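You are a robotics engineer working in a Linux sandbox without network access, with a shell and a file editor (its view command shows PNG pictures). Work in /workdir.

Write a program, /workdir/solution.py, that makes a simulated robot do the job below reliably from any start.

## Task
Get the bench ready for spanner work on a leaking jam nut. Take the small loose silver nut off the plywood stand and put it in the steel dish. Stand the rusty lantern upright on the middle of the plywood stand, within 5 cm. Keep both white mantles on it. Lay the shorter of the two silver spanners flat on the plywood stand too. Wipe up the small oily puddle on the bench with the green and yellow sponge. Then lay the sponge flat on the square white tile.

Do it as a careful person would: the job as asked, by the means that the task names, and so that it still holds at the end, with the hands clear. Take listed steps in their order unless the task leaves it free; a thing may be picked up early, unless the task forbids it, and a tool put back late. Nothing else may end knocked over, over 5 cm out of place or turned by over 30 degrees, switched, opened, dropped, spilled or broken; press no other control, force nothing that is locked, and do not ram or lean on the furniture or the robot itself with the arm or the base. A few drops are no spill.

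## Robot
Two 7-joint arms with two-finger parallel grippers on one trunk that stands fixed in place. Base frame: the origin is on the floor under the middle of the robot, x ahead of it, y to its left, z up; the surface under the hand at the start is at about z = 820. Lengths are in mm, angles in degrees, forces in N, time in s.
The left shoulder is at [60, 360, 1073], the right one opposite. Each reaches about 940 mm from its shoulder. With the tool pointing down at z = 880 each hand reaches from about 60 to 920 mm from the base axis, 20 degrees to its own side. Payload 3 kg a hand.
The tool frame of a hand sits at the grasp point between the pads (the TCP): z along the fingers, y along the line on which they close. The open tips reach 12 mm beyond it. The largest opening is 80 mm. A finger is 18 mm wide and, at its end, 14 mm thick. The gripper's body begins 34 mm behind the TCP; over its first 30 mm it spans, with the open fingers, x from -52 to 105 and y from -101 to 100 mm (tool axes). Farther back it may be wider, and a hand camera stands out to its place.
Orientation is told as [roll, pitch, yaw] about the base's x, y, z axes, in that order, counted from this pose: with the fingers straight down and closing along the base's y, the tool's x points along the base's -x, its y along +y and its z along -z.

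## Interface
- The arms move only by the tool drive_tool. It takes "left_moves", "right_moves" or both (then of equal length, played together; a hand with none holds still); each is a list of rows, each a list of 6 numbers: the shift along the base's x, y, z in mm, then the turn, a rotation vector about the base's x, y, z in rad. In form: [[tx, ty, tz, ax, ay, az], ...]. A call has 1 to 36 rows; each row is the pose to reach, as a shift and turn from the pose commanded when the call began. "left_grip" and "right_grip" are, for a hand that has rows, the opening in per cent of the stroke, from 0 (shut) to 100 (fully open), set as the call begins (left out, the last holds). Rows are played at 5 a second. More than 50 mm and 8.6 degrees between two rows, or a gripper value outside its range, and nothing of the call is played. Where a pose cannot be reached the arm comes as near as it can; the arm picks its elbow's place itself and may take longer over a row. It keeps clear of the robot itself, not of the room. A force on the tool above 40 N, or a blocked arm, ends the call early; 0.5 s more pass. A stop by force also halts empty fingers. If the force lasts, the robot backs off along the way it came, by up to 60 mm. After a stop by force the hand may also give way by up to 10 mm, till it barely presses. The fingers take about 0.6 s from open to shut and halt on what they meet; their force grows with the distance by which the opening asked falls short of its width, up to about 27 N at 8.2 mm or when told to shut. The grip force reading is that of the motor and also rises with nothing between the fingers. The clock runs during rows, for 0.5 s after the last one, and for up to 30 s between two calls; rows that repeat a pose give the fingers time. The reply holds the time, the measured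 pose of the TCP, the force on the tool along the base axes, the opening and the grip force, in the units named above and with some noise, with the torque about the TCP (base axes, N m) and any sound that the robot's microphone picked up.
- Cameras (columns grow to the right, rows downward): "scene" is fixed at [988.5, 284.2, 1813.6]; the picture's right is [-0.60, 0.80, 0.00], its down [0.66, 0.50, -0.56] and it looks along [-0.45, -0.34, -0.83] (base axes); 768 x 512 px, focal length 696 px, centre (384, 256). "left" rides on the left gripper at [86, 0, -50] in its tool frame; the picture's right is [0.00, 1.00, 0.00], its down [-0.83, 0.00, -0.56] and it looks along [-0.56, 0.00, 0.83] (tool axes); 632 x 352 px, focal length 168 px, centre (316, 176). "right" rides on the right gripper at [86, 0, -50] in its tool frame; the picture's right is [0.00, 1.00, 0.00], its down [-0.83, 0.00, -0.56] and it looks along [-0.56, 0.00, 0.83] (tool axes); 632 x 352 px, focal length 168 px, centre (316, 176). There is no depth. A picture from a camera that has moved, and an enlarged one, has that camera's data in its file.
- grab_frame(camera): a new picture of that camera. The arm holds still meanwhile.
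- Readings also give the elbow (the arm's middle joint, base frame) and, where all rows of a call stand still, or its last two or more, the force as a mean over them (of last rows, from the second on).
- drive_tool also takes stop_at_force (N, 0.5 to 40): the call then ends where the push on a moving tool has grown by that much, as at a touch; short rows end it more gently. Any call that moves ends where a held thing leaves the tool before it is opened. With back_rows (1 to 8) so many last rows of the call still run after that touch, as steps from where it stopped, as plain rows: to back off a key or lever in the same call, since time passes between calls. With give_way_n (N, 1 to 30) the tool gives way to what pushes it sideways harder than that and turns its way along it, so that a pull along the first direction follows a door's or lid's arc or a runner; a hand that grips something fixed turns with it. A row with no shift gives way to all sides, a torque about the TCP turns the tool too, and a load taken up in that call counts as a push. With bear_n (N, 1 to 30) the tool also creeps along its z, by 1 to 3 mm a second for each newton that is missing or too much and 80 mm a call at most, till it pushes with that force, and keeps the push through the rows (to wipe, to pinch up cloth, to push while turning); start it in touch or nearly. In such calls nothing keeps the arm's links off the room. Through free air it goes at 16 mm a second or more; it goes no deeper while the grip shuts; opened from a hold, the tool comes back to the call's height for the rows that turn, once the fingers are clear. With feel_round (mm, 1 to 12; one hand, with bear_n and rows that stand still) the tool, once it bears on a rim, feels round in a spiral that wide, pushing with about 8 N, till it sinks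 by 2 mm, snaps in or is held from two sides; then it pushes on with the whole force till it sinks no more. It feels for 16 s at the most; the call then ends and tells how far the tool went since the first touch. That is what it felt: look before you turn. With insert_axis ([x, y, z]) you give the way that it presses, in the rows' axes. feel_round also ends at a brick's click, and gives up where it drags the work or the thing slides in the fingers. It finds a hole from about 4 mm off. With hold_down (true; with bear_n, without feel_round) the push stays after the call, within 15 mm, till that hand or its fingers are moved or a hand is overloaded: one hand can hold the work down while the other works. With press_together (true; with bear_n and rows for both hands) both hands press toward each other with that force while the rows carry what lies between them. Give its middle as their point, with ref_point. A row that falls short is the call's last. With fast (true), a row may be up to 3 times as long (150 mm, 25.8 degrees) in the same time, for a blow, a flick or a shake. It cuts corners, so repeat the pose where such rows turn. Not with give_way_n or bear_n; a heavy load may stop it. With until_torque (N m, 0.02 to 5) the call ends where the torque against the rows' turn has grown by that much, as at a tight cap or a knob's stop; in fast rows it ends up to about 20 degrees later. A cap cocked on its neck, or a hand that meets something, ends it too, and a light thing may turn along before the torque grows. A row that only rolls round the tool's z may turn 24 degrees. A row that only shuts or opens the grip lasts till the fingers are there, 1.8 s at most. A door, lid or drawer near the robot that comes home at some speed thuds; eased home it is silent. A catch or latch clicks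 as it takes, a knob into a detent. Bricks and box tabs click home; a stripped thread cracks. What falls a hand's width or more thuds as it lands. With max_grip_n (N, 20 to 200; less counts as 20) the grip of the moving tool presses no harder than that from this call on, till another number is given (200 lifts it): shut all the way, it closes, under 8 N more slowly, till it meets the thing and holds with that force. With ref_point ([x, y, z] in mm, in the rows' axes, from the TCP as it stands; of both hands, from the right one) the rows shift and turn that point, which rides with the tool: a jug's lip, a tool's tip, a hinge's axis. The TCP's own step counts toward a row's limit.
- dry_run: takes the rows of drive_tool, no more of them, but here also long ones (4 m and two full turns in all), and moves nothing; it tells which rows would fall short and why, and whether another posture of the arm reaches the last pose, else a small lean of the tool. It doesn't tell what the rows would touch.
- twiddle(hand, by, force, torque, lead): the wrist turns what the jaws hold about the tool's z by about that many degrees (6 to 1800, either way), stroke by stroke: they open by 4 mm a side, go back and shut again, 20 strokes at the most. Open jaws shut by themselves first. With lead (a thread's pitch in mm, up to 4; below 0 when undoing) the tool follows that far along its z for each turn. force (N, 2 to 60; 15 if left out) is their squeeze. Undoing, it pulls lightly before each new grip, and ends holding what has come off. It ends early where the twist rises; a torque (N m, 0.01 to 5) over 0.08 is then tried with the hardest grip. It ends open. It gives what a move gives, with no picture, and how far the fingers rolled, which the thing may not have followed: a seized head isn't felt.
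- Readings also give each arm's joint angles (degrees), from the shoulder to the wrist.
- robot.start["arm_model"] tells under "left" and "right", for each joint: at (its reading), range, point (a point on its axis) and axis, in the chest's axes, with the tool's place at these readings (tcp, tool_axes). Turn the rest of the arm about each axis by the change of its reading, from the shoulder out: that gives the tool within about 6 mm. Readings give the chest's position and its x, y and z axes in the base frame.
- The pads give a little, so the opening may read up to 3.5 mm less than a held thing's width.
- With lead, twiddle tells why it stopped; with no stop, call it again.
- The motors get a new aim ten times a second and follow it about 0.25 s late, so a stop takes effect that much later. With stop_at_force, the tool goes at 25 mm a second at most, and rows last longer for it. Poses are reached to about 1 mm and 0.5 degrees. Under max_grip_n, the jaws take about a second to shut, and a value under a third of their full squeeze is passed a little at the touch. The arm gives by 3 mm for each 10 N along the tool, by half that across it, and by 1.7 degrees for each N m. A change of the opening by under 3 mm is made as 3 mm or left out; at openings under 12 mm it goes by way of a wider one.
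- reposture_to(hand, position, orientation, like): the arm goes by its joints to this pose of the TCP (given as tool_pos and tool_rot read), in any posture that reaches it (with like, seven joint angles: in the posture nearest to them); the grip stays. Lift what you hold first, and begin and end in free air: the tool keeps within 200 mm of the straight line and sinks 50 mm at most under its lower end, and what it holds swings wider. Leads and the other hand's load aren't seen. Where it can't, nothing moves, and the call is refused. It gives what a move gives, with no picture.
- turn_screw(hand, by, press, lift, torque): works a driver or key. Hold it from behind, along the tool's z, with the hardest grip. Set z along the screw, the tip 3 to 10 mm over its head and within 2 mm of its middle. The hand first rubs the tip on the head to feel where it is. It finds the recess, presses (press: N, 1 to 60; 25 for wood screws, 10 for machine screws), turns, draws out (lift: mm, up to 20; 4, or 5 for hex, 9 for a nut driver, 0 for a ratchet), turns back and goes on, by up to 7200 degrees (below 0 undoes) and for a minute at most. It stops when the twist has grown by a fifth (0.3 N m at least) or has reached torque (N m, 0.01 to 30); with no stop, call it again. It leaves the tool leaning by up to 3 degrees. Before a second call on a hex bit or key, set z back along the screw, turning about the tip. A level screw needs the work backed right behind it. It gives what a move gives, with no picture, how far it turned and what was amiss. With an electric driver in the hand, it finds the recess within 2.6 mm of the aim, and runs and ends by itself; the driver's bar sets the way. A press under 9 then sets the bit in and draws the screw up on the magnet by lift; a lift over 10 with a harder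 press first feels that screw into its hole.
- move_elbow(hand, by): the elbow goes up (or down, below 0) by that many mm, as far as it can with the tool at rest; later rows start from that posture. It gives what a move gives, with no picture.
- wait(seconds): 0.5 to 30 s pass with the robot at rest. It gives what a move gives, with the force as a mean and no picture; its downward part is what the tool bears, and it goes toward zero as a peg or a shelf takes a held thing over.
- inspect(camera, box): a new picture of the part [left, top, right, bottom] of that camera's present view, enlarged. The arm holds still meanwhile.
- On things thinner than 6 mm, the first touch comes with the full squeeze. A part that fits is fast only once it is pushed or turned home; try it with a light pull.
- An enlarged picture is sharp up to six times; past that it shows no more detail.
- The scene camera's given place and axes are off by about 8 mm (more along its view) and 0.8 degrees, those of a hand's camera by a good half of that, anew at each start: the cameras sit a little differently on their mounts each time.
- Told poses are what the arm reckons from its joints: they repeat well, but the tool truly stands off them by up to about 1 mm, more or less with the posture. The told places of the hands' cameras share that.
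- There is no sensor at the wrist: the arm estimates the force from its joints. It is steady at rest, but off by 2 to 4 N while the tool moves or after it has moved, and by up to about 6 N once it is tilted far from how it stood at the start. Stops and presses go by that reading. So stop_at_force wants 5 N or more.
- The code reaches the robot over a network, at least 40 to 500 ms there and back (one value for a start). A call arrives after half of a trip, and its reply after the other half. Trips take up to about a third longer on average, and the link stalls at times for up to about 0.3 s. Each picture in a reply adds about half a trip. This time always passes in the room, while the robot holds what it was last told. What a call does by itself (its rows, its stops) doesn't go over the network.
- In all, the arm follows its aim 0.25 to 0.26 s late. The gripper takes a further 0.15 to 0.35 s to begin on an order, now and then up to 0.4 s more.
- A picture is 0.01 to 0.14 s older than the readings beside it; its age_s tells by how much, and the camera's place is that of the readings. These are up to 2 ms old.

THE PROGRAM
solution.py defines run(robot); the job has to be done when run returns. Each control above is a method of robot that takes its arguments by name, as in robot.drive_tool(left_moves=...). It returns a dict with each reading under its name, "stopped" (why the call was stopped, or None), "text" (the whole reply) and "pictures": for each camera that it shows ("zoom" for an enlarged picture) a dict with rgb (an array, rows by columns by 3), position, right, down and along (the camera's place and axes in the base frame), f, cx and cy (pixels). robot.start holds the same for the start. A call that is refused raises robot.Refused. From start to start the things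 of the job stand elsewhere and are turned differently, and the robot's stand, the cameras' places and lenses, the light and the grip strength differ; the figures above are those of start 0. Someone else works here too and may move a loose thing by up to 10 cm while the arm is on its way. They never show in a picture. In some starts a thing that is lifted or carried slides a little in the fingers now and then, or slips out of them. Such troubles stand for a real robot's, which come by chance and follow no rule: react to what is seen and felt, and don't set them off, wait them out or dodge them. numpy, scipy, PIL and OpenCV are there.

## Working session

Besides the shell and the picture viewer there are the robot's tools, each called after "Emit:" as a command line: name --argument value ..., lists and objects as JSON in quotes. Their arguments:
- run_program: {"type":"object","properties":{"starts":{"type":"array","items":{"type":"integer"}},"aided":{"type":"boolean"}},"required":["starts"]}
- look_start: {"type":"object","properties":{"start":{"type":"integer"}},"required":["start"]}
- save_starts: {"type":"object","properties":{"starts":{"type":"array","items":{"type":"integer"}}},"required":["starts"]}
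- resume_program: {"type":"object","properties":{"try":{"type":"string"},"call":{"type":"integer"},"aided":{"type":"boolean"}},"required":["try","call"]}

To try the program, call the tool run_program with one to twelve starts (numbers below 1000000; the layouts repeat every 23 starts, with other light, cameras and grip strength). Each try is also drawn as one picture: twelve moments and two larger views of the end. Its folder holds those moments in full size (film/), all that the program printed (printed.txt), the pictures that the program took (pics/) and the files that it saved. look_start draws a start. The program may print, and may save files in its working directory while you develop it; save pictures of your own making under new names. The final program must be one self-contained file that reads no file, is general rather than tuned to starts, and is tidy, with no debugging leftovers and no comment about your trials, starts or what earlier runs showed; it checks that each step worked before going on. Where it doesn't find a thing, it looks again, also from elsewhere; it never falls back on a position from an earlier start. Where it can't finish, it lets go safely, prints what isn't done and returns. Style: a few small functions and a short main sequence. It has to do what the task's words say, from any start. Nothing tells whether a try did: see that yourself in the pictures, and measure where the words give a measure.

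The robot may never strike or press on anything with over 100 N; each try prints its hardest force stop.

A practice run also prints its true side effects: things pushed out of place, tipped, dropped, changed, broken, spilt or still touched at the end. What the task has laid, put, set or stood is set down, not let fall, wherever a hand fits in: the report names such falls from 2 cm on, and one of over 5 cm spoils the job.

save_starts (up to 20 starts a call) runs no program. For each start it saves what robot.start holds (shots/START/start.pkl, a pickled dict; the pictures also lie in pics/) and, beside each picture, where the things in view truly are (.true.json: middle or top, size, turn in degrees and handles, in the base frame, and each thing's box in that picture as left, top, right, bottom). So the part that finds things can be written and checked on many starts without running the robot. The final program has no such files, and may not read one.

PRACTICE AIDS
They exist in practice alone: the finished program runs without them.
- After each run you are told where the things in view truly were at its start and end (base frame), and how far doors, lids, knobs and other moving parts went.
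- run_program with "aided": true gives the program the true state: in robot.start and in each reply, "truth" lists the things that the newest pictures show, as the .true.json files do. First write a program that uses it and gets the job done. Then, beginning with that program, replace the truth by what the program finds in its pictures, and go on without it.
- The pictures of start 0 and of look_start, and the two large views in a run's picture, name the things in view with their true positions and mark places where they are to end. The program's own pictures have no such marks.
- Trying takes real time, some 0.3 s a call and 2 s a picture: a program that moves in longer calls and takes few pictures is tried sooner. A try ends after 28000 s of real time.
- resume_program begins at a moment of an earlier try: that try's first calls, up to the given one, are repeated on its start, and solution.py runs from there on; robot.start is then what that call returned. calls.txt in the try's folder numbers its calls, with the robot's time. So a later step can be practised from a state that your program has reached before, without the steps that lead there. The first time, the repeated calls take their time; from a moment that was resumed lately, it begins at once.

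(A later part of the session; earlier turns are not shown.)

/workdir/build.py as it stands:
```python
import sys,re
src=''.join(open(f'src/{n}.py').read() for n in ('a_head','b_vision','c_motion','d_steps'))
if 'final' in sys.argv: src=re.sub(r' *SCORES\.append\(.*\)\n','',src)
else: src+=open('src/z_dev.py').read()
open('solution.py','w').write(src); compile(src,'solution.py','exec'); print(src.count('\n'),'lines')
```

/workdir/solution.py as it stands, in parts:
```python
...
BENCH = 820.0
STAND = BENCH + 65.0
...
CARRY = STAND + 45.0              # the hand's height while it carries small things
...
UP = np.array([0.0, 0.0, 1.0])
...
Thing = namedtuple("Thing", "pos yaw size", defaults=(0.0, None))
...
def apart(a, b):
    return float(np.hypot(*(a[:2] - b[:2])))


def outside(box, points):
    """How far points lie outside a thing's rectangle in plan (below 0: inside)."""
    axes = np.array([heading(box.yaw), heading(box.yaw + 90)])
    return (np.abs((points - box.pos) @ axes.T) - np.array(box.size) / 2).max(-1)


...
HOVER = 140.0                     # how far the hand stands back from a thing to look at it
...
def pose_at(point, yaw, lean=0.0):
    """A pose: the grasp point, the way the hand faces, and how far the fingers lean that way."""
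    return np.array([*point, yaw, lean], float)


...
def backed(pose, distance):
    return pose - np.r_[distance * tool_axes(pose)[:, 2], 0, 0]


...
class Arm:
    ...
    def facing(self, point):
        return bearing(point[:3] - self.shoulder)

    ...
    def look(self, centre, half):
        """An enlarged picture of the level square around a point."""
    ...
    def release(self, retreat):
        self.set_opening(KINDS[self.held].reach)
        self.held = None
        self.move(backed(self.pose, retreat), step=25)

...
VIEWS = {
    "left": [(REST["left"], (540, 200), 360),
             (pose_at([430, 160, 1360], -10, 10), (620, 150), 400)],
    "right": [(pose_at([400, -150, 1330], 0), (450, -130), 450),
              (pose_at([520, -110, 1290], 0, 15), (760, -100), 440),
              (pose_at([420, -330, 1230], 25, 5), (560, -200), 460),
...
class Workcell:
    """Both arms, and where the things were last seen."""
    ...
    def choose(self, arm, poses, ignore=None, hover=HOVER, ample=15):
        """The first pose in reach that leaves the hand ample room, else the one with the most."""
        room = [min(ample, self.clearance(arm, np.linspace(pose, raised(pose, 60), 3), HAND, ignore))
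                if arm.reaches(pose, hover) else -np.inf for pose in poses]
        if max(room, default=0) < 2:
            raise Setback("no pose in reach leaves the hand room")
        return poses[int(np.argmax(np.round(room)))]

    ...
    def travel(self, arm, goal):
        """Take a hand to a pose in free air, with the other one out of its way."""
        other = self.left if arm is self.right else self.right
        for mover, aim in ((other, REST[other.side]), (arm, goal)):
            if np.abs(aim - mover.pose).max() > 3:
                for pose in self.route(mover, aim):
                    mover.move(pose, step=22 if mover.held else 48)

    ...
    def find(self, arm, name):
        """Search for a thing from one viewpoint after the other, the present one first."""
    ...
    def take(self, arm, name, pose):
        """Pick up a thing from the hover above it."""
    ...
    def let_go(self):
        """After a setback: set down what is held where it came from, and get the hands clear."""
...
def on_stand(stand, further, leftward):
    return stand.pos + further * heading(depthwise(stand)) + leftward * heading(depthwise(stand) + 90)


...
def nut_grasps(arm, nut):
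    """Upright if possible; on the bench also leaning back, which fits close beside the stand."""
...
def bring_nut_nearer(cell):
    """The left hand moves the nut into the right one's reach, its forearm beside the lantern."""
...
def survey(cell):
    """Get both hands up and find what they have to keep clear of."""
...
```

View /workdir/view/a.png

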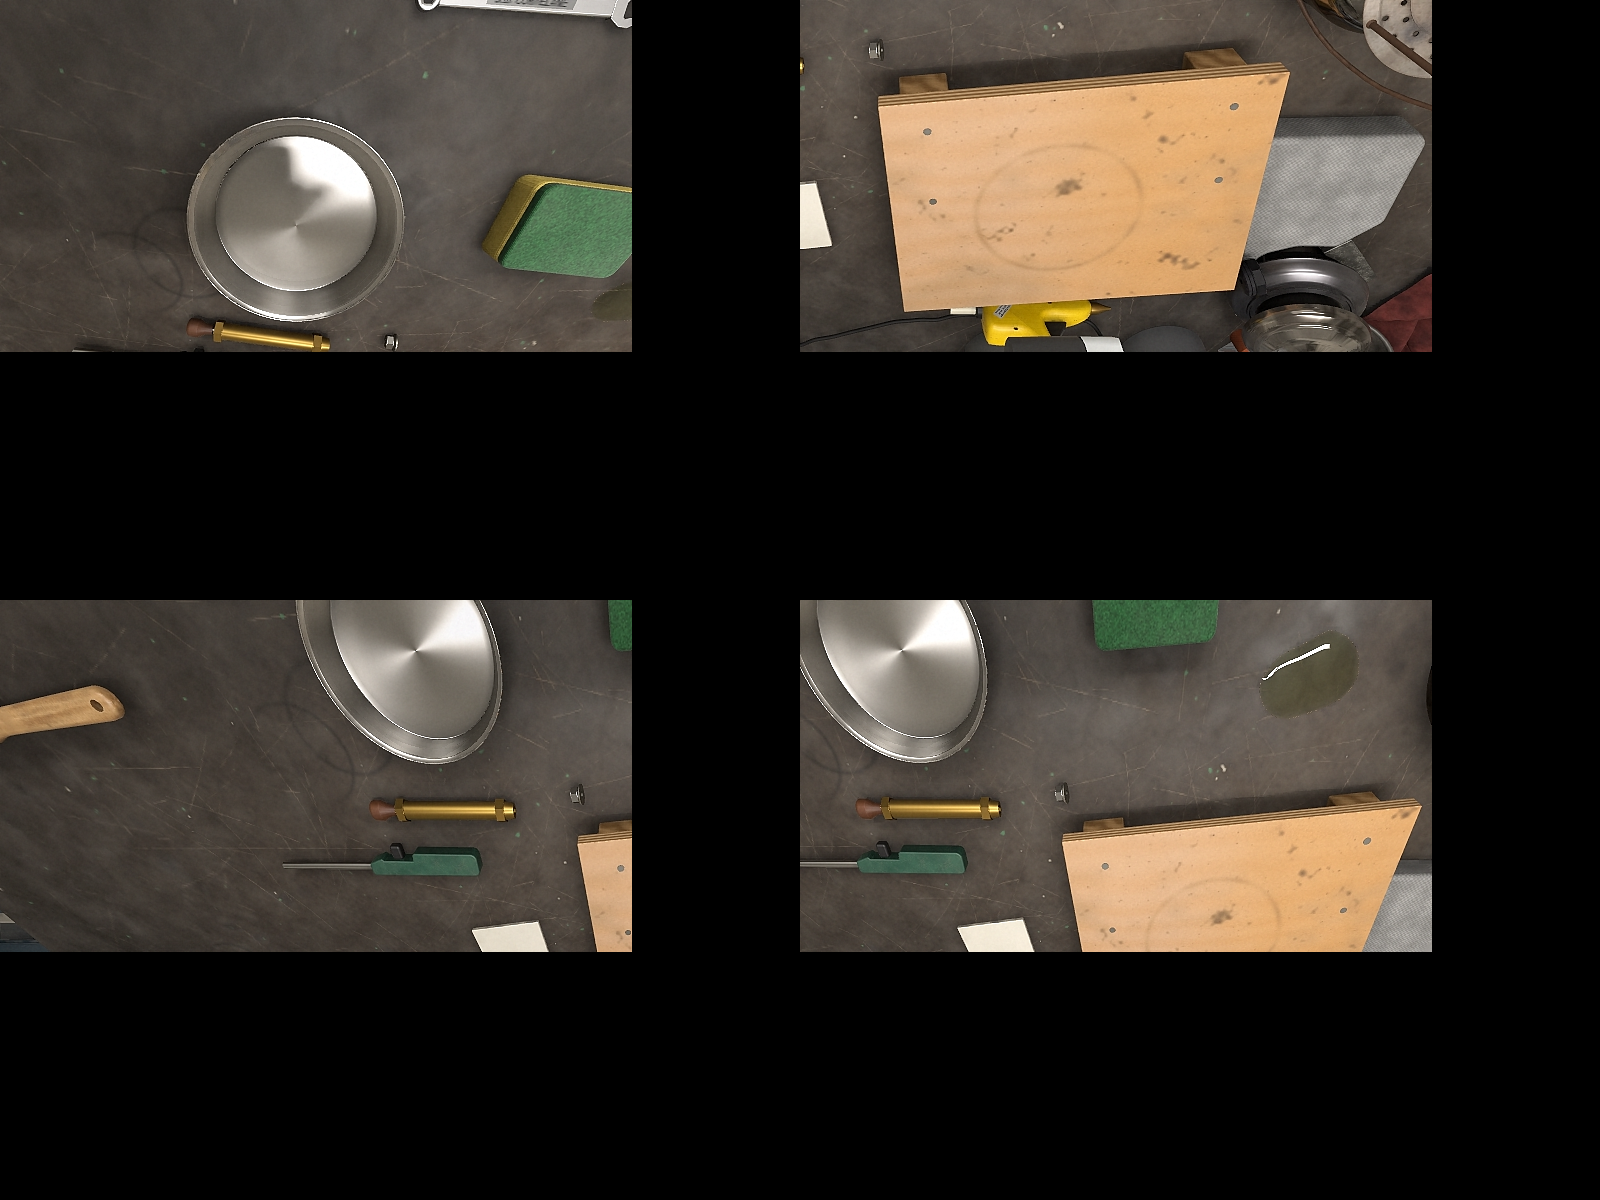

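```bash
cd /workdir && cat > src/z_collect.py <<'E'


# ---- practice only: pictures of a fallen nut
import random as _r
def run(robot):
    _r.seed(int(_t.time() * 1000))
    cell = Workcell(robot); arm = cell.right; data = []; last = {}
    class R:
        Refused = robot.Refused
        def __getattr__(self, n):
            f = getattr(robot, n)
            def g(**k):
                r = f(**k)
                for t in r.get("truth") or []:
                    if t["name"] == "hood nut": last.update(t)
                return r
            return g
    arm.robot = R()
    try:
        survey(cell)
        cell.find(arm, "nut")
        if not any(map(arm.reaches, nut_grasps(arm, cell.known["nut"]))): bring_nut_nearer(cell)
        for k in range(3):
            for attempt in range(3):
                try:
                    c = np.array(last["centre"]); nut = Thing(np.array([c[0], c[1], STAND if c[2] > 870 else BENCH]))
                    pose = cell.choose(arm, nut_grasps(arm, nut), "nut"); cell.known["nut"] = nut
                    cell.travel(arm, backed(pose, HOVER))
                    for h in (60, 180): data.append(("close", arm.look(nut.pos + 5 * UP, h), nut.pos, h, dict(last)))
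                    cell.take(arm, "nut", pose)
                    while True:
                        p = np.array([_r.uniform(400, 700), _r.uniform(-330, -50), CARRY])
                        if k == 2 and _r.random() < .4: p = on_stand(cell.known["stand"], _r.uniform(-80, 40), _r.uniform(-100, 40)) + 45 * UP; break
                        if 45 < outside(cell.known["stand"], p) < 130 and apart(p, cell.known["dish"].pos) > 115: break
                    cell.travel(arm, pose_at(p, arm.facing(p) + _r.uniform(-40, 40), _r.choice((-28, 20)) if abs(pose[4]) < 15 else -np.sign(pose[4]) * 20))
                    arm.release(80)
                    break
                except (Setback, robot.Refused) as e:
                    print(e); cell.let_go()
                    cell.travel(arm, VIEWS["right"][1][0]); arm.look(np.array([600, -150, 820.]), 250)
            pics = []
            for pose, centre, half in VIEWS["right"][:4 if k == 0 else 2]:
                cell.travel(arm, pose)
                pieces = product((-0.25 * half, 0.25 * half), (-0.6 * half, 0, 0.6 * half), (0,))
                for c, h in [(cell.known["stand"].pos, 210)] + [(np.array([*centre, BENCH]) + q, 0.4 * half) for q in pieces]:
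                    pics.append(("far", arm.look(c + 5 * UP, h), c, h))
            data += [(*p, dict(last)) for p in pics]
            print(last["centre"], last["tilt"])
        c = np.array(last["centre"]); nut = Thing(np.array([c[0], c[1], STAND if c[2] > 870 else BENCH]))
        cell.travel(arm, backed(cell.choose(arm, nut_grasps(arm, nut), "nut"), HOVER))
        for h in (60, 180): data.append(("close", arm.look(nut.pos + 5 * UP, h), nut.pos, h, dict(last)))
    except (Setback, robot.Refused) as e: print(e)
    finally: _pk.dump((data, {k: tuple(v) for k, v in cell.known.items()}), open("fallen.pkl", "wb"))
E
python build.py; cat src/z_collect.py >> solution.py
```

```text
941 lines
```

Emit:
run_program --starts '[0,3,5,8,9,11,14,20]' --aided true

```text
start 0: the program ran to its end; ended at 198 s after 148 calls; force stops 0; side effects: hood nut was dropped, not set down; sponge was laid on the spill, not wiped over it; hood nut was let fall 9 cm into its place; picture: runs/021_start0/film.png
truly, at the start (base frame, mm): hood nut middle [811.0, 37.0, 890.0], turned 96.0 degrees; steel parts dish middle [389.0, -226.0, 841.0], turned -173.0 degrees; pressure lantern middle [440.0, 300.0, 987.0], turned -90.0 degrees; plywood work stand top [700.0, 81.0, 885.0], turned -84.0 degrees; five-sixteenths spanner middle [359.0, -45.0, 822.0], turned -36.0 degrees; sponge middle [303.0, 89.0, 836.0]; glue drip tile middle [761.0, -286.0, 823.0], turned -174.0 degrees; right mantle holder middle [451.0, 279.0, 1047.0], turned to 0.0 degrees (shut 0.0, open 8.0); left mantle holder middle [451.0, 322.0, 1047.0], turned to 0.0 degrees (shut 0.0, open 8.0); lantern mantle middle [451.0, 281.0, 1023.0], turned -90.0 degrees; lantern mantle middle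 [451.0, 324.0, 1024.0], turned -90.0 degrees; looped generator tube middle [430.0, 296.0, 1004.0], turned -90.0 degrees; lantern bail middle [470.0, 258.0, 938.0], turned to -0.0 degrees (shut 0.0, open 160.0); fuel valve wheel middle [454.0, 224.0, 924.0], turned to 0.0 degrees (shut 0.0, open 180.0); long gas lighter middle [636.0, -333.0, 829.0], turned -90.0 degrees; lighter trigger middle [624.0, -309.0, 829.0], slid to -0.0 (shut 0.0, open 9.0)
truly, at the end (base frame, mm): hood nut middle [602.0, -174.0, 825.0], turned -172.0 degrees; steel parts dish middle [389.0, -226.0, 841.0], turned -173.0 degrees; pressure lantern middle [440.0, 300.0, 987.0], turned -90.0 degrees; plywood work stand top [700.0, 81.0, 885.0], turned -84.0 degrees; five-sixteenths spanner middle [359.0, -45.0, 822.0], turned -36.0 degrees; sponge middle [303.0, 89.0, 836.0]; glue drip tile middle [761.0, -286.0, 823.0], turned -174.0 degrees; brass hand pump middle [580.0, -230.0, 830.0], turned 90.0 degrees; long gas lighter middle [636.0, -333.0, 829.0], turned -90.0 degrees; pump plunger middle [580.0, -300.0, 830.0], slid to 0.0 (shut 0.0, open 90.0); lighter trigger middle [624.0, -309.0, 829.0], slid to -0.0 (shut 0.0, open 9.0); plywood work stand middle [700.0, 81.0, 852.0], turned -84.0 degrees; left mantle holder middle [451.0, 322.0, 1047.0], turned to 0.0 degrees (shut 0.0, open 8.0); right mantle holder middle [451.0, 279.0, 1047.0], turned to 0.0 degrees (shut 0.0, open 8.0); lantern mantle middle [451.0, 324.0, 1024.0], turned -90.0 degrees; lantern mantle middle [451.0, 281.0, 1023.0], turned -90.0 degrees
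truly, parts that move: right mantle holder turns from 0 (shut) to 8 (open) degrees: 0 at the start, 0 to 0 on the way, 0 at the end; left mantle holder turns from 0 (shut) to 8 (open) degrees: 0 at the start, 0 to 0 on the way, 0 at the end; lantern bail turns from 0 (shut) to 160 (open) degrees: -0 at the start, -0 to -0 on the way, -0 at the end; fuel valve wheel turns from 0 (shut) to 180 (open) degrees: 0 at the start, 0 to 0 on the way, 0 at the end; lighter trigger slides from 0 (shut) to 9 (open) mm: -0 at the start, -0 to -0 on the way, -0 at the end; cable tie tail turns from 0 (shut) to -80 (open) degrees: -0 at the start, -0 to -0 on the way, -0 at the end; stove case handle turns from 0 (shut) to 90 (open) degrees: -0 at the start, -0 to -0 on the way, -0 at the end; glue gun trigger turns from 0 (shut) to 16 (open) degrees: -0 at the start, -0 to -0 on the way, -0 at the end
[602.0, -174.0, 825.0] 180
something is in the way under the hand
something is in the way under the hand
something is in the way under the hand
[602.0, -174.0, 825.0] 180
something is in the way under the hand
something is in the way under the hand
something is in the way under the hand
[602.0, -174.0, 825.0] 180

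start 3: the program ran to its end; ended at 124 s after 114 calls; force stops 0; side effects: sponge was laid on the spill, not wiped over it; hood nut was let fall 3 cm into its place; picture: runs/021_start3/film.png
truly, at the start (base frame, mm): hood nut middle [710.0, 41.0, 890.0], turned 155.0 degrees; steel parts dish middle [471.0, -313.0, 841.0], turned -162.0 degrees; pressure lantern middle [490.0, 250.0, 987.0], turned -90.0 degrees; plywood work stand top [750.0, 31.0, 885.0], turned -84.0 degrees; five-sixteenths spanner middle [464.0, -144.0, 822.0], turned -55.0 degrees; sponge middle [363.0, -28.0, 836.0]; glue drip tile middle [785.0, -284.0, 823.0], turned 86.0 degrees; lantern mantle middle [501.0, 231.0, 1023.0], turned -90.0 degrees; lantern mantle middle [501.0, 274.0, 1024.0], turned -90.0 degrees; looped generator tube middle [480.0, 246.0, 1004.0], turned -90.0 degrees; generator jam nut middle [492.0, 243.0, 958.0], turned to 0.0 degrees (shut 0.0, open 1440.0); lantern bail middle [520.0, 208.0, 938.0], turned to -0.0 degrees (shut 0.0, open 160.0); fuel valve wheel middle [504.0, 174.0, 924.0], turned to 0.0 degrees (shut 0.0, open 180.0); filler cap middle [413.0, 247.0, 903.0], turned -90.0 degrees; hard foam pad middle [780.0, 272.0, 840.0], turned -90.0 degrees; stove knob middle [850.0, 229.0, 878.0], turned -69.0 degrees
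truly, at the end (base frame, mm): hood nut middle [796.0, -4.0, 890.0], turned -121.0 degrees; steel parts dish middle [471.0, -313.0, 841.0], turned -162.0 degrees; pressure lantern middle [490.0, 250.0, 987.0], turned -90.0 degrees; plywood work stand top [750.0, 31.0, 885.0], turned -84.0 degrees; five-sixteenths spanner middle [464.0, -144.0, 822.0], turned -55.0 degrees; sponge middle [363.0, -28.0, 836.0]; glue drip tile middle [785.0, -284.0, 823.0], turned 86.0 degrees; plywood work stand middle [750.0, 31.0, 852.0], turned -84.0 degrees; cable tie tail middle [945.0, 65.0, 989.0], turned to -0.0 degrees (shut 0.0, open -80.0); glue gun trigger middle [942.0, 42.0, 877.0], turned to -0.0 degrees (shut 0.0, open 16.0); glue gun middle [942.0, 22.0, 892.0], turned -90.0 degrees; stove case handle middle [996.0, -6.0, 927.0], turned to -0.0 degrees (shut 0.0, open 90.0); ribbed stove case cover middle [1048.0, 6.0, 916.0], turned -90.0 degrees; stove knob middle [850.0, 229.0, 878.0], turned -69.0 degrees; glue gun cord middle [1012.0, -91.0, 853.0]; ribbed stove case middle [1048.0, 6.0, 857.0], turned -90.0 degrees
truly, parts that move: generator jam nut turns from 0 (shut) to 1440 (open) degrees: 0 at the start, 0 to 0 on the way, 0 at the end; lantern bail turns from 0 (shut) to 160 (open) degrees: -0 at the start, -0 to -0 on the way, -0 at the end; fuel valve wheel turns from 0 (shut) to 180 (open) degrees: 0 at the start, 0 to 0 on the way, 0 at the end; pump plunger slides from 0 (shut) to 90 (open) mm: 0 at the start, 0 to 0 on the way, 0 at the end; right mantle holder turns from 0 (shut) to 8 (open) degrees: 0 at the start, 0 to 0 on the way, 0 at the end; cable tie tail turns from 0 (shut) to -80 (open) degrees: -0 at the start, -0 to -0 on the way,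 -0 at the end; glue gun trigger turns from 0 (shut) to 16 (open) degrees: -0 at the start, -0 to -0 on the way, -0 at the end; stove case handle turns from 0 (shut) to 90 (open) degrees: -0 at the start, -0 to -0 on the way, -0 at the end
[527.0, -129.0, 825.0] 180
[726.0, -226.0, 825.0] 180
[796.0, -4.0, 890.0] 0

start 5: the program ran to its end; ended at 121 s after 114 calls; force stops 0; side effects: hood nut was dropped, not set down; sponge was laid on the spill, not wiped over it; hood nut was let fall 9 cm into its place; picture: runs/021_start5/film.png
truly, at the start (base frame, mm): hood nut middle [667.0, 151.0, 890.0], turned -53.0 degrees; steel parts dish middle [465.0, -349.0, 841.0], turned -141.0 degrees; pressure lantern middle [490.0, 300.0, 987.0], turned -90.0 degrees; plywood work stand top [750.0, 81.0, 885.0], turned -84.0 degrees; five-sixteenths spanner middle [435.0, -39.0, 822.0], turned 142.0 degrees; sponge middle [363.0, 77.0, 836.0]; glue drip tile middle [806.0, -236.0, 823.0], turned -24.0 degrees; right mantle holder middle [501.0, 279.0, 1047.0], turned to 0.0 degrees (shut 0.0, open 8.0); left mantle holder middle [501.0, 322.0, 1047.0], turned to 0.0 degrees (shut 0.0, open 8.0); lantern mantle middle [501.0, 281.0, 1023.0], turned -90.0 degrees; lantern mantle middle [501.0, 324.0, 1024.0], turned -90.0 degrees; looped generator tube middle [480.0, 296.0, 1004.0], turned -90.0 degrees; generator jam nut middle [492.0, 293.0, 958.0], turned to 0.0 degrees (shut 0.0, open 1440.0); lantern bail middle [520.0, 258.0, 938.0], turned to -0.0 degrees (shut 0.0, open 160.0); fuel valve wheel middle [504.0, 224.0, 924.0], turned to 0.0 degrees (shut 0.0, open 180.0); filler cap middle [413.0, 297.0, 903.0], turned -90.0 degrees
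truly, at the end (base frame, mm): hood nut middle [556.0, -87.0, 828.0], turned -50.0 degrees; steel parts dish middle [465.0, -349.0, 841.0], turned -141.0 degrees; pressure lantern middle [490.0, 300.0, 987.0], turned -90.0 degrees; plywood work stand top [750.0, 81.0, 885.0], turned -84.0 degrees; five-sixteenths spanner middle [435.0, -39.0, 822.0], turned 142.0 degrees; sponge middle [363.0, 77.0, 836.0]; glue drip tile middle [806.0, -236.0, 823.0], turned -24.0 degrees; brass hand pump middle [630.0, -230.0, 830.0], turned 90.0 degrees; pump plunger middle [630.0, -300.0, 830.0], slid to 0.0 (shut 0.0, open 90.0); long gas lighter middle [686.0, -333.0, 829.0], turned -90.0 degrees; plywood work stand middle [750.0, 81.0, 852.0], turned -84.0 degrees; lighter trigger middle [674.0, -309.0, 829.0], slid to -0.0 (shut 0.0, open 9.0); fuel valve wheel middle [504.0, 224.0, 924.0], turned to 0.0 degrees (shut 0.0, open 180.0); left mantle holder middle [501.0, 322.0, 1047.0], turned to 0.0 degrees (shut 0.0, open 8.0); right mantle holder middle [501.0, 279.0, 1047.0], turned to 0.0 degrees (shut 0.0, open 8.0); lantern mantle middle [501.0, 324.0, 1024.0], turned -90.0 degrees
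truly, parts that move: right mantle holder turns from 0 (shut) to 8 (open) degrees: 0 at the start, 0 to 0 on the way, 0 at the end; left mantle holder turns from 0 (shut) to 8 (open) degrees: 0 at the start, 0 to 0 on the way, 0 at the end; generator jam nut turns from 0 (shut) to 1440 (open) degrees: 0 at the start, 0 to 0 on the way, 0 at the end; lantern bail turns from 0 (shut) to 160 (open) degrees: -0 at the start, -0 to -0 on the way, -0 at the end; fuel valve wheel turns from 0 (shut) to 180 (open) degrees: 0 at the start, 0 to 0 on the way, 0 at the end; pump plunger slides from 0 (shut) to 90 (open) mm: 0 at the start, 0 to 0 on the way, 0 at the end; lighter trigger slides from 0 (shut) to 9 (open) mm: -0 at the start, -0 to -0 on the way, -0 at the end
[477.0, -194.0, 828.0] 99
[553.0, -272.0, 825.0] 180
[556.0, -87.0, 828.0] 99

start 8: the program ran to its end; ended at 118 s after 113 calls; force stops 0; side effects: sponge was laid on the spill, not wiped over it; picture: runs/021_start8/film.png
truly, at the start (base frame, mm): hood nut middle [709.0, 77.0, 890.0], turned 142.0 degrees; steel parts dish middle [428.0, -299.0, 841.0], turned -158.0 degrees; pressure lantern middle [490.0, 250.0, 987.0], turned -90.0 degrees; plywood work stand top [750.0, 31.0, 885.0], turned -84.0 degrees; five-sixteenths spanner middle [360.0, -106.0, 822.0], turned 90.0 degrees; sponge middle [501.0, -72.0, 836.0]; glue drip tile middle [806.0, -273.0, 823.0], turned 49.0 degrees; left mantle holder middle [501.0, 272.0, 1047.0], turned to 0.0 degrees (shut 0.0, open 8.0); lantern mantle middle [501.0, 231.0, 1023.0], turned -90.0 degrees; lantern mantle middle [501.0, 274.0, 1024.0], turned -90.0 degrees; looped generator tube middle [480.0, 246.0, 1004.0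], turned -90.0 degrees; generator jam nut middle [492.0, 244.0, 958.0], turned to 0.0 degrees (shut 0.0, open 1440.0); lantern bail middle [520.0, 208.0, 938.0], turned to -0.0 degrees (shut 0.0, open 160.0); fuel valve wheel middle [504.0, 174.0, 924.0], turned to 0.0 degrees (shut 0.0, open 180.0); filler cap middle [413.0, 247.0, 903.0], turned -90.0 degrees
truly, at the end (base frame, mm): hood nut middle [681.0, -3.0, 890.0], turned 154.0 degrees; steel parts dish middle [428.0, -299.0, 841.0], turned -158.0 degrees; pressure lantern middle [490.0, 250.0, 987.0], turned -90.0 degrees; plywood work stand top [750.0, 31.0, 885.0], turned -84.0 degrees; five-sixteenths spanner middle [360.0, -106.0, 822.0], turned 90.0 degrees; sponge middle [492.0, -67.0, 836.0]; glue drip tile middle [806.0, -273.0, 823.0], turned 49.0 degrees; plywood work stand middle [750.0, 31.0, 852.0], turned -84.0 degrees; fuel valve wheel middle [504.0, 174.0, 924.0], turned to 0.0 degrees (shut 0.0, open 180.0); cable tie tail middle [945.0, 65.0, 989.0], turned to -0.0 degrees (shut 0.0, open -80.0); lantern bail middle [520.0, 208.0, 938.0], turned to -0.0 degrees (shut 0.0, open 160.0); lantern mantle middle [501.0, 231.0, 1023.0], turned -90.0 degrees; glue gun trigger middle [942.0, 42.0, 877.0], turned to -0.0 degrees (shut 0.0, open 16.0); glue gun middle [942.0, 22.0, 892.0], turned -90.0 degrees; looped generator tube middle [480.0, 246.0, 1004.0], turned -90.0 degrees; left mantle holder middle [501.0, 272.0, 1047.0], turned to 0.0 degrees (shut 0.0, open 8.0)
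truly, parts that move: left mantle holder turns from 0 (shut) to 8 (open) degrees: 0 at the start, 0 to 0 on the way, 0 at the end; generator jam nut turns from 0 (shut) to 1440 (open) degrees: 0 at the start, 0 to 0 on the way, 0 at the end; lantern bail turns from 0 (shut) to 160 (open) degrees: -0 at the start, -0 to -0 on the way, -0 at the end; fuel valve wheel turns from 0 (shut) to 180 (open) degrees: 0 at the start, 0 to 0 on the way, 0 at the end; right mantle holder turns from 0 (shut) to 8 (open) degrees: 0 at the start, 0 to 0 on the way, 0 at the end; cable tie tail turns from 0 (shut) to -80 (open) degrees: -0 at the start, -0 to -0 on the way, -0 at the end; glue gun trigger turns from 0 (shut) to 16 (open) degrees: -0 at the start, -0 to -0 on the way, -0 at the end; pump plunger slides from 0 (shut) to 90 (open) mm: 0 at the start, 0 to 0 on the way, 0 at the end
[552.0, -114.0, 825.0] 0
[527.0, -148.0, 825.0] 0
[681.0, -3.0, 890.0] 0

start 9: the program ran to its end; ended at 188 s after 127 calls; force stops 0; side effects: hood nut was dropped, not set down; sponge was laid on the spill, not wiped over it; hood nut was let fall 9 cm into its place; picture: runs/021_start9/film.png
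truly, at the start (base frame, mm): hood nut middle [815.0, -4.0, 890.0], turned 14.0 degrees; steel parts dish middle [494.0, -296.0, 841.0], turned 149.0 degrees; pressure lantern middle [540.0, 250.0, 987.0], turned -90.0 degrees; plywood work stand top [800.0, 31.0, 885.0], turned -84.0 degrees; five-sixteenths spanner middle [536.0, -52.0, 822.0], turned -130.0 degrees; sponge middle [411.0, 35.0, 836.0]; glue drip tile middle [873.0, -315.0, 823.0], turned -149.0 degrees; right mantle holder middle [551.0, 229.0, 1047.0], turned to 0.0 degrees (shut 0.0, open 8.0); lantern mantle middle [551.0, 231.0, 1023.0], turned -90.0 degrees; lantern mantle middle [551.0, 274.0, 1024.0], turned -90.0 degrees; looped generator tube middle [530.0, 246.0, 1004.0], turned -90.0 degrees; lantern bail middle [570.0, 208.0, 938.0], turned to -0.0 degrees (shut 0.0, open 160.0); fuel valve wheel middle [554.0, 174.0, 924.0], turned to 0.0 degrees (shut 0.0, open 180.0); filler cap middle [463.0, 247.0, 903.0], turned -90.0 degrees; brass hand pump middle [680.0, -280.0, 830.0], turned 90.0 degrees
truly, at the end (base frame, mm): hood nut middle [672.0, -52.0, 828.0], turned 99.0 degrees; steel parts dish middle [494.0, -296.0, 841.0], turned 149.0 degrees; pressure lantern middle [540.0, 250.0, 987.0], turned -90.0 degrees; plywood work stand top [800.0, 31.0, 885.0], turned -84.0 degrees; five-sixteenths spanner middle [536.0, -52.0, 822.0], turned -130.0 degrees; sponge middle [411.0, 35.0, 836.0]; glue drip tile middle [873.0, -315.0, 823.0], turned -149.0 degrees; lantern mantle middle [551.0, 274.0, 1024.0], turned -90.0 degrees; right mantle holder middle [551.0, 229.0, 1047.0], turned to 0.0 degrees (shut 0.0, open 8.0); looped generator tube middle [530.0, 246.0, 1004.0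], turned -90.0 degrees; lantern mantle middle [551.0, 231.0, 1023.0], turned -90.0 degrees
truly, parts that move: right mantle holder turns from 0 (shut) to 8 (open) degrees: 0 at the start, 0 to 0 on the way, 0 at the end; lantern bail turns from 0 (shut) to 160 (open) degrees: -0 at the start, -0 to -0 on the way, -0 at the end; fuel valve wheel turns from 0 (shut) to 180 (open) degrees: 0 at the start, 0 to 0 on the way, 0 at the end; cable tie tail turns from 0 (shut) to -80 (open) degrees: -0 at the start, -0 to -0 on the way, -0 at the end; glue gun trigger turns from 0 (shut) to 16 (open) degrees: -0 at the start, -0 to -0 on the way, -0 at the end; stove case handle turns from 0 (shut) to 90 (open) degrees: -0 at the start, -0 to -0 on the way, -0 at the end; pump plunger slides from 0 (shut) to 90 (open) mm: 0 at the start, 0 to 0 on the way, 0 at the end; lighter trigger slides from 0 (shut) to 9 (open) mm: -0 at the start, -0 to -0 on the way, -0 at the end
stopped in row 18 (right hand): the held thing left the tool; the commanded pose is now the measured one
stopped in row 11 (right hand): the held thing left the tool; the commanded pose is now the measured one
stopped in row 6 (right hand): the held thing left the tool; the commanded pose is now the measured one
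[553.0, -136.0, 825.0] 180
[672.0, -52.0, 828.0] 99
no pose in reach leaves the hand room
no pose in reach leaves the hand room
no pose in reach leaves the hand room
[672.0, -52.0, 828.0] 99
no pose in reach leaves the hand room

start 11: the program ran to its end; ended at 35 s after 22 calls; force stops 0; side effects: sponge was laid on the spill, not wiped over it; picture: runs/021_start11/film.png
truly, at the start (base frame, mm): hood nut middle [866.0, 94.0, 890.0], turned 28.0 degrees; steel parts dish middle [498.0, -274.0, 841.0], turned -73.0 degrees; pressure lantern middle [540.0, 300.0, 987.0], turned -90.0 degrees; plywood work stand top [800.0, 81.0, 885.0], turned -84.0 degrees; five-sixteenths spanner middle [482.0, -40.0, 822.0], turned -171.0 degrees; sponge middle [434.0, 126.0, 836.0]; glue drip tile middle [838.0, -356.0, 823.0], turned 139.0 degrees; lantern mantle middle [551.0, 281.0, 1023.0], turned -90.0 degrees; lantern mantle middle [551.0, 324.0, 1024.0], turned -90.0 degrees; looped generator tube middle [530.0, 296.0, 1004.0], turned -90.0 degrees; lantern bail middle [570.0, 258.0, 938.0], turned to -0.0 degrees (shut 0.0, open 160.0); fuel valve wheel middle [554.0, 224.0, 924.0], turned to 0.0 degrees (shut 0.0, open 180.0); filler cap middle [463.0, 297.0, 903.0], turned -90.0 degrees; brass hand pump middle [680.0, -230.0, 830.0], turned 90.0 degrees; pump plunger middle [680.0, -300.0, 830.0], slid to 0.0 (shut 0.0, open 90.0); long gas lighter middle [736.0, -333.0, 829.0], turned -90.0 degrees
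truly, at the end (base frame, mm): hood nut middle [885.0, 147.0, 890.0], turned 28.0 degrees; steel parts dish middle [498.0, -274.0, 841.0], turned -73.0 degrees; pressure lantern middle [540.0, 300.0, 987.0], turned -90.0 degrees; plywood work stand top [800.0, 81.0, 885.0], turned -84.0 degrees; five-sixteenths spanner middle [482.0, -40.0, 822.0], turned -171.0 degrees; sponge middle [434.0, 126.0, 836.0]; glue drip tile middle [838.0, -356.0, 823.0], turned 139.0 degrees; plywood work stand middle [800.0, 81.0, 852.0], turned -84.0 degrees; glue gun trigger middle [992.0, 92.0, 877.0], turned to -0.0 degrees (shut 0.0, open 16.0); glue gun middle [992.0, 72.0, 892.0], turned -90.0 degrees; cable tie tail middle [995.0, 115.0, 989.0], turned to -0.0 degrees (shut 0.0, open -80.0); stove case handle middle [1046.0, 44.0, 927.0], turned to -0.0 degrees (shut 0.0, open 90.0); stove knob middle [900.0, 279.0, 878.0], turned -69.0 degrees; ribbed stove case cover middle [1098.0, 56.0, 916.0], turned -90.0 degrees; hard foam pad middle [830.0, 322.0, 840.0], turned -90.0 degrees; ribbed stove case middle [1098.0, 56.0, 857.0], turned -90.0 degrees
truly, parts that move: lantern bail turns from 0 (shut) to 160 (open) degrees: -0 at the start, -0 to -0 on the way, -0 at the end; fuel valve wheel turns from 0 (shut) to 180 (open) degrees: 0 at the start, 0 to 0 on the way, 0 at the end; pump plunger slides from 0 (shut) to 90 (open) mm: 0 at the start, 0 to 0 on the way, 0 at the end; lighter trigger slides from 0 (shut) to 9 (open) mm: -0 at the start, -0 to -0 on the way, -0 at the end; right mantle holder turns from 0 (shut) to 8 (open) degrees: 0 at the start, 0 to 0 on the way, 0 at the end; generator jam nut turns from 0 (shut) to 1440 (open) degrees: 0 at the start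, 0 to 0 on the way, 0 at the end; cable tie tail turns from 0 (shut) to -80 (open) degrees: -0 at the start, -0 to -0 on the way, -0 at the end; glue gun trigger turns from 0 (shut) to 16 (open) degrees: -0 at the start, -0 to -0 on the way, -0 at the end
the fingers missed the nut

start 14: the program ran to its end; ended at 282 s after 166 calls; force stops 0; side effects: hood nut was dropped, not set down; sponge was laid on the spill, not wiped over it; hood nut was let fall 9 cm into its place; picture: runs/021_start14/film.png
truly, at the start (base frame, mm): hood nut middle [632.0, 86.0, 890.0], turned -72.0 degrees; steel parts dish middle [388.0, -319.0, 841.0], turned 74.0 degrees; pressure lantern middle [490.0, 300.0, 987.0], turned -90.0 degrees; plywood work stand top [750.0, 81.0, 885.0], turned -84.0 degrees; five-sixteenths spanner middle [428.0, -9.0, 822.0], turned 111.0 degrees; sponge middle [364.0, 136.0, 836.0]; glue drip tile middle [860.0, -218.0, 823.0], turned -177.0 degrees; right mantle holder middle [501.0, 279.0, 1047.0], turned to 0.0 degrees (shut 0.0, open 8.0); left mantle holder middle [501.0, 322.0, 1047.0], turned to 0.0 degrees (shut 0.0, open 8.0); lantern mantle middle [501.0, 281.0, 1023.0], turned -90.0 degrees; looped generator tube middle [480.0, 296.0, 1004.0], turned -90.0 degrees; lantern mantle middle [501.0, 324.0, 1024.0], turned -90.0 degrees; lantern bail middle [520.0, 258.0, 938.0], turned to -0.0 degrees (shut 0.0, open 160.0); fuel valve wheel middle [504.0, 224.0, 924.0], turned to 0.0 degrees (shut 0.0, open 180.0); filler cap middle [413.0, 297.0, 903.0], turned -90.0 degrees; brass hand pump middle [630.0, -230.0, 830.0], turned 90.0 degrees
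truly, at the end (base frame, mm): hood nut middle [463.0, -42.0, 828.0], turned 61.0 degrees; steel parts dish middle [388.0, -319.0, 841.0], turned 74.0 degrees; pressure lantern middle [490.0, 300.0, 987.0], turned -90.0 degrees; plywood work stand top [750.0, 81.0, 885.0], turned -84.0 degrees; five-sixteenths spanner middle [427.0, -8.0, 822.0], turned 111.0 degrees; sponge middle [364.0, 136.0, 836.0]; glue drip tile middle [860.0, -218.0, 823.0], turned -177.0 degrees; fuel valve wheel middle [504.0, 224.0, 924.0], turned to 0.0 degrees (shut 0.0, open 180.0); brass hand pump middle [630.0, -230.0, 830.0], turned 90.0 degrees; lantern bail middle [520.0, 258.0, 938.0], turned to -0.0 degrees (shut 0.0, open 160.0); left mantle holder middle [501.0, 322.0, 1047.0], turned to 0.0 degrees (shut 0.0, open 8.0); lantern mantle middle [501.0, 281.0, 1023.0], turned -90.0 degrees; plywood work stand middle [750.0, 81.0, 852.0], turned -84.0 degrees; right mantle holder middle [501.0, 279.0, 1047.0], turned to 0.0 degrees (shut 0.0, open 8.0); generator jam nut middle [492.0, 294.0, 958.0], turned to 0.0 degrees (shut 0.0, open 1440.0); pump plunger middle [630.0, -300.0, 830.0], slid to 0.0 (shut 0.0, open 90.0)
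truly, parts that move: right mantle holder turns from 0 (shut) to 8 (open) degrees: 0 at the start, 0 to 0 on the way, 0 at the end; left mantle holder turns from 0 (shut) to 8 (open) degrees: 0 at the start, 0 to 0 on the way, 0 at the end; lantern bail turns from 0 (shut) to 160 (open) degrees: -0 at the start, -0 to -0 on the way, -0 at the end; fuel valve wheel turns from 0 (shut) to 180 (open) degrees: 0 at the start, 0 to 0 on the way, 0 at the end; generator jam nut turns from 0 (shut) to 1440 (open) degrees: 0 at the start, 0 to 0 on the way, 0 at the end; cable tie tail turns from 0 (shut) to -80 (open) degrees: -0 at the start, -0 to -0 on the way, -0 at the end; pump plunger slides from 0 (shut) to 90 (open) mm: 0 at the start, 0 to 0 on the way, 0 at the end; lighter trigger slides from 0 (shut) to 9 (open) mm: -0 at the start, -0 to -0 on the way, -0 at the end
stopped in row 19 (right hand): the held thing left the tool; the commanded pose is now the measured one
[557.0, -57.0, 825.0] 180
[456.0, -41.0, 828.0] 99
the right hand fell short of its aim
the right hand fell short of its aim
the right hand fell short of its aim
[463.0, -42.0, 828.0] 99

start 20: the program ran to its end; ended at 41 s after 21 calls; force stops 0; side effects: sponge was laid on the spill, not wiped over it; picture: runs/021_start20/film.png
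truly, at the start (base frame, mm): hood nut middle [765.0, 133.0, 890.0], turned 91.0 degrees; steel parts dish middle [447.0, -267.0, 841.0], turned 168.0 degrees; pressure lantern middle [490.0, 250.0, 987.0], turned -90.0 degrees; plywood work stand top [750.0, 31.0, 885.0], turned -84.0 degrees; five-sixteenths spanner middle [467.0, -129.0, 822.0], turned 4.0 degrees; sponge middle [422.0, -40.0, 836.0]; glue drip tile middle [850.0, -238.0, 823.0], turned 104.0 degrees; lantern mantle middle [501.0, 231.0, 1023.0], turned -90.0 degrees; lantern mantle middle [501.0, 274.0, 1024.0], turned -90.0 degrees; looped generator tube middle [480.0, 246.0, 1004.0], turned -90.0 degrees; generator jam nut middle [492.0, 244.0, 958.0], turned to 0.0 degrees (shut 0.0, open 1440.0); lantern bail middle [520.0, 208.0, 938.0], turned to -0.0 degrees (shut 0.0, open 160.0); fuel valve wheel middle [504.0, 174.0, 924.0], turned to 0.0 degrees (shut 0.0, open 180.0); filler cap middle [413.0, 247.0, 903.0], turned -90.0 degrees; brass hand pump middle [630.0, -280.0, 830.0], turned 90.0 degrees; pump plunger middle [630.0, -350.0, 830.0], slid to 0.0 (shut 0.0, open 90.0)
truly, at the end (base frame, mm): hood nut middle [686.0, 170.0, 890.0], turned 100.0 degrees; steel parts dish middle [447.0, -267.0, 841.0], turned 168.0 degrees; pressure lantern middle [490.0, 250.0, 987.0], turned -90.0 degrees; plywood work stand top [750.0, 31.0, 885.0], turned -84.0 degrees; five-sixteenths spanner middle [467.0, -129.0, 822.0], turned 4.0 degrees; sponge middle [422.0, -40.0, 836.0]; glue drip tile middle [850.0, -238.0, 823.0], turned 104.0 degrees; plywood work stand middle [750.0, 31.0, 852.0], turned -84.0 degrees; stove knob middle [850.0, 229.0, 878.0], turned -69.0 degrees; hard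 foam pad middle [780.0, 272.0, 840.0], turned -90.0 degrees; glue gun trigger middle [942.0, 42.0, 877.0], turned to -0.0 degrees (shut 0.0, open 16.0); cable tie tail middle [945.0, 65.0, 989.0], turned to -0.0 degrees (shut 0.0, open -80.0); glue gun middle [942.0, 22.0, 892.0], turned -90.0 degrees; lantern hood middle [911.0, 300.0, 881.0], turned -49.0 degrees; steel bench block middle [863.0, 354.0, 834.0], turned -49.0 degrees; lantern bail middle [520.0, 208.0, 938.0], turned to -0.0 degrees (shut 0.0, open 160.0)
truly, parts that move: generator jam nut turns from 0 (shut) to 1440 (open) degrees: 0 at the start, 0 to 0 on the way, 0 at the end; lantern bail turns from 0 (shut) to 160 (open) degrees: -0 at the start, -0 to -0 on the way, -0 at the end; fuel valve wheel turns from 0 (shut) to 180 (open) degrees: 0 at the start, 0 to 0 on the way, 0 at the end; pump plunger slides from 0 (shut) to 90 (open) mm: 0 at the start, 0 to 0 on the way, 0 at the end; right mantle holder turns from 0 (shut) to 8 (open) degrees: 0 at the start, 0 to 0 on the way, 0 at the end; cable tie tail turns from 0 (shut) to -80 (open) degrees: -0 at the start, -0 to -0 on the way, -0 at the end; glue gun trigger turns from 0 (shut) to 16 (open) degrees: -0 at the start, -0 to -0 on the way, -0 at the end
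the fingers missed the nut
```

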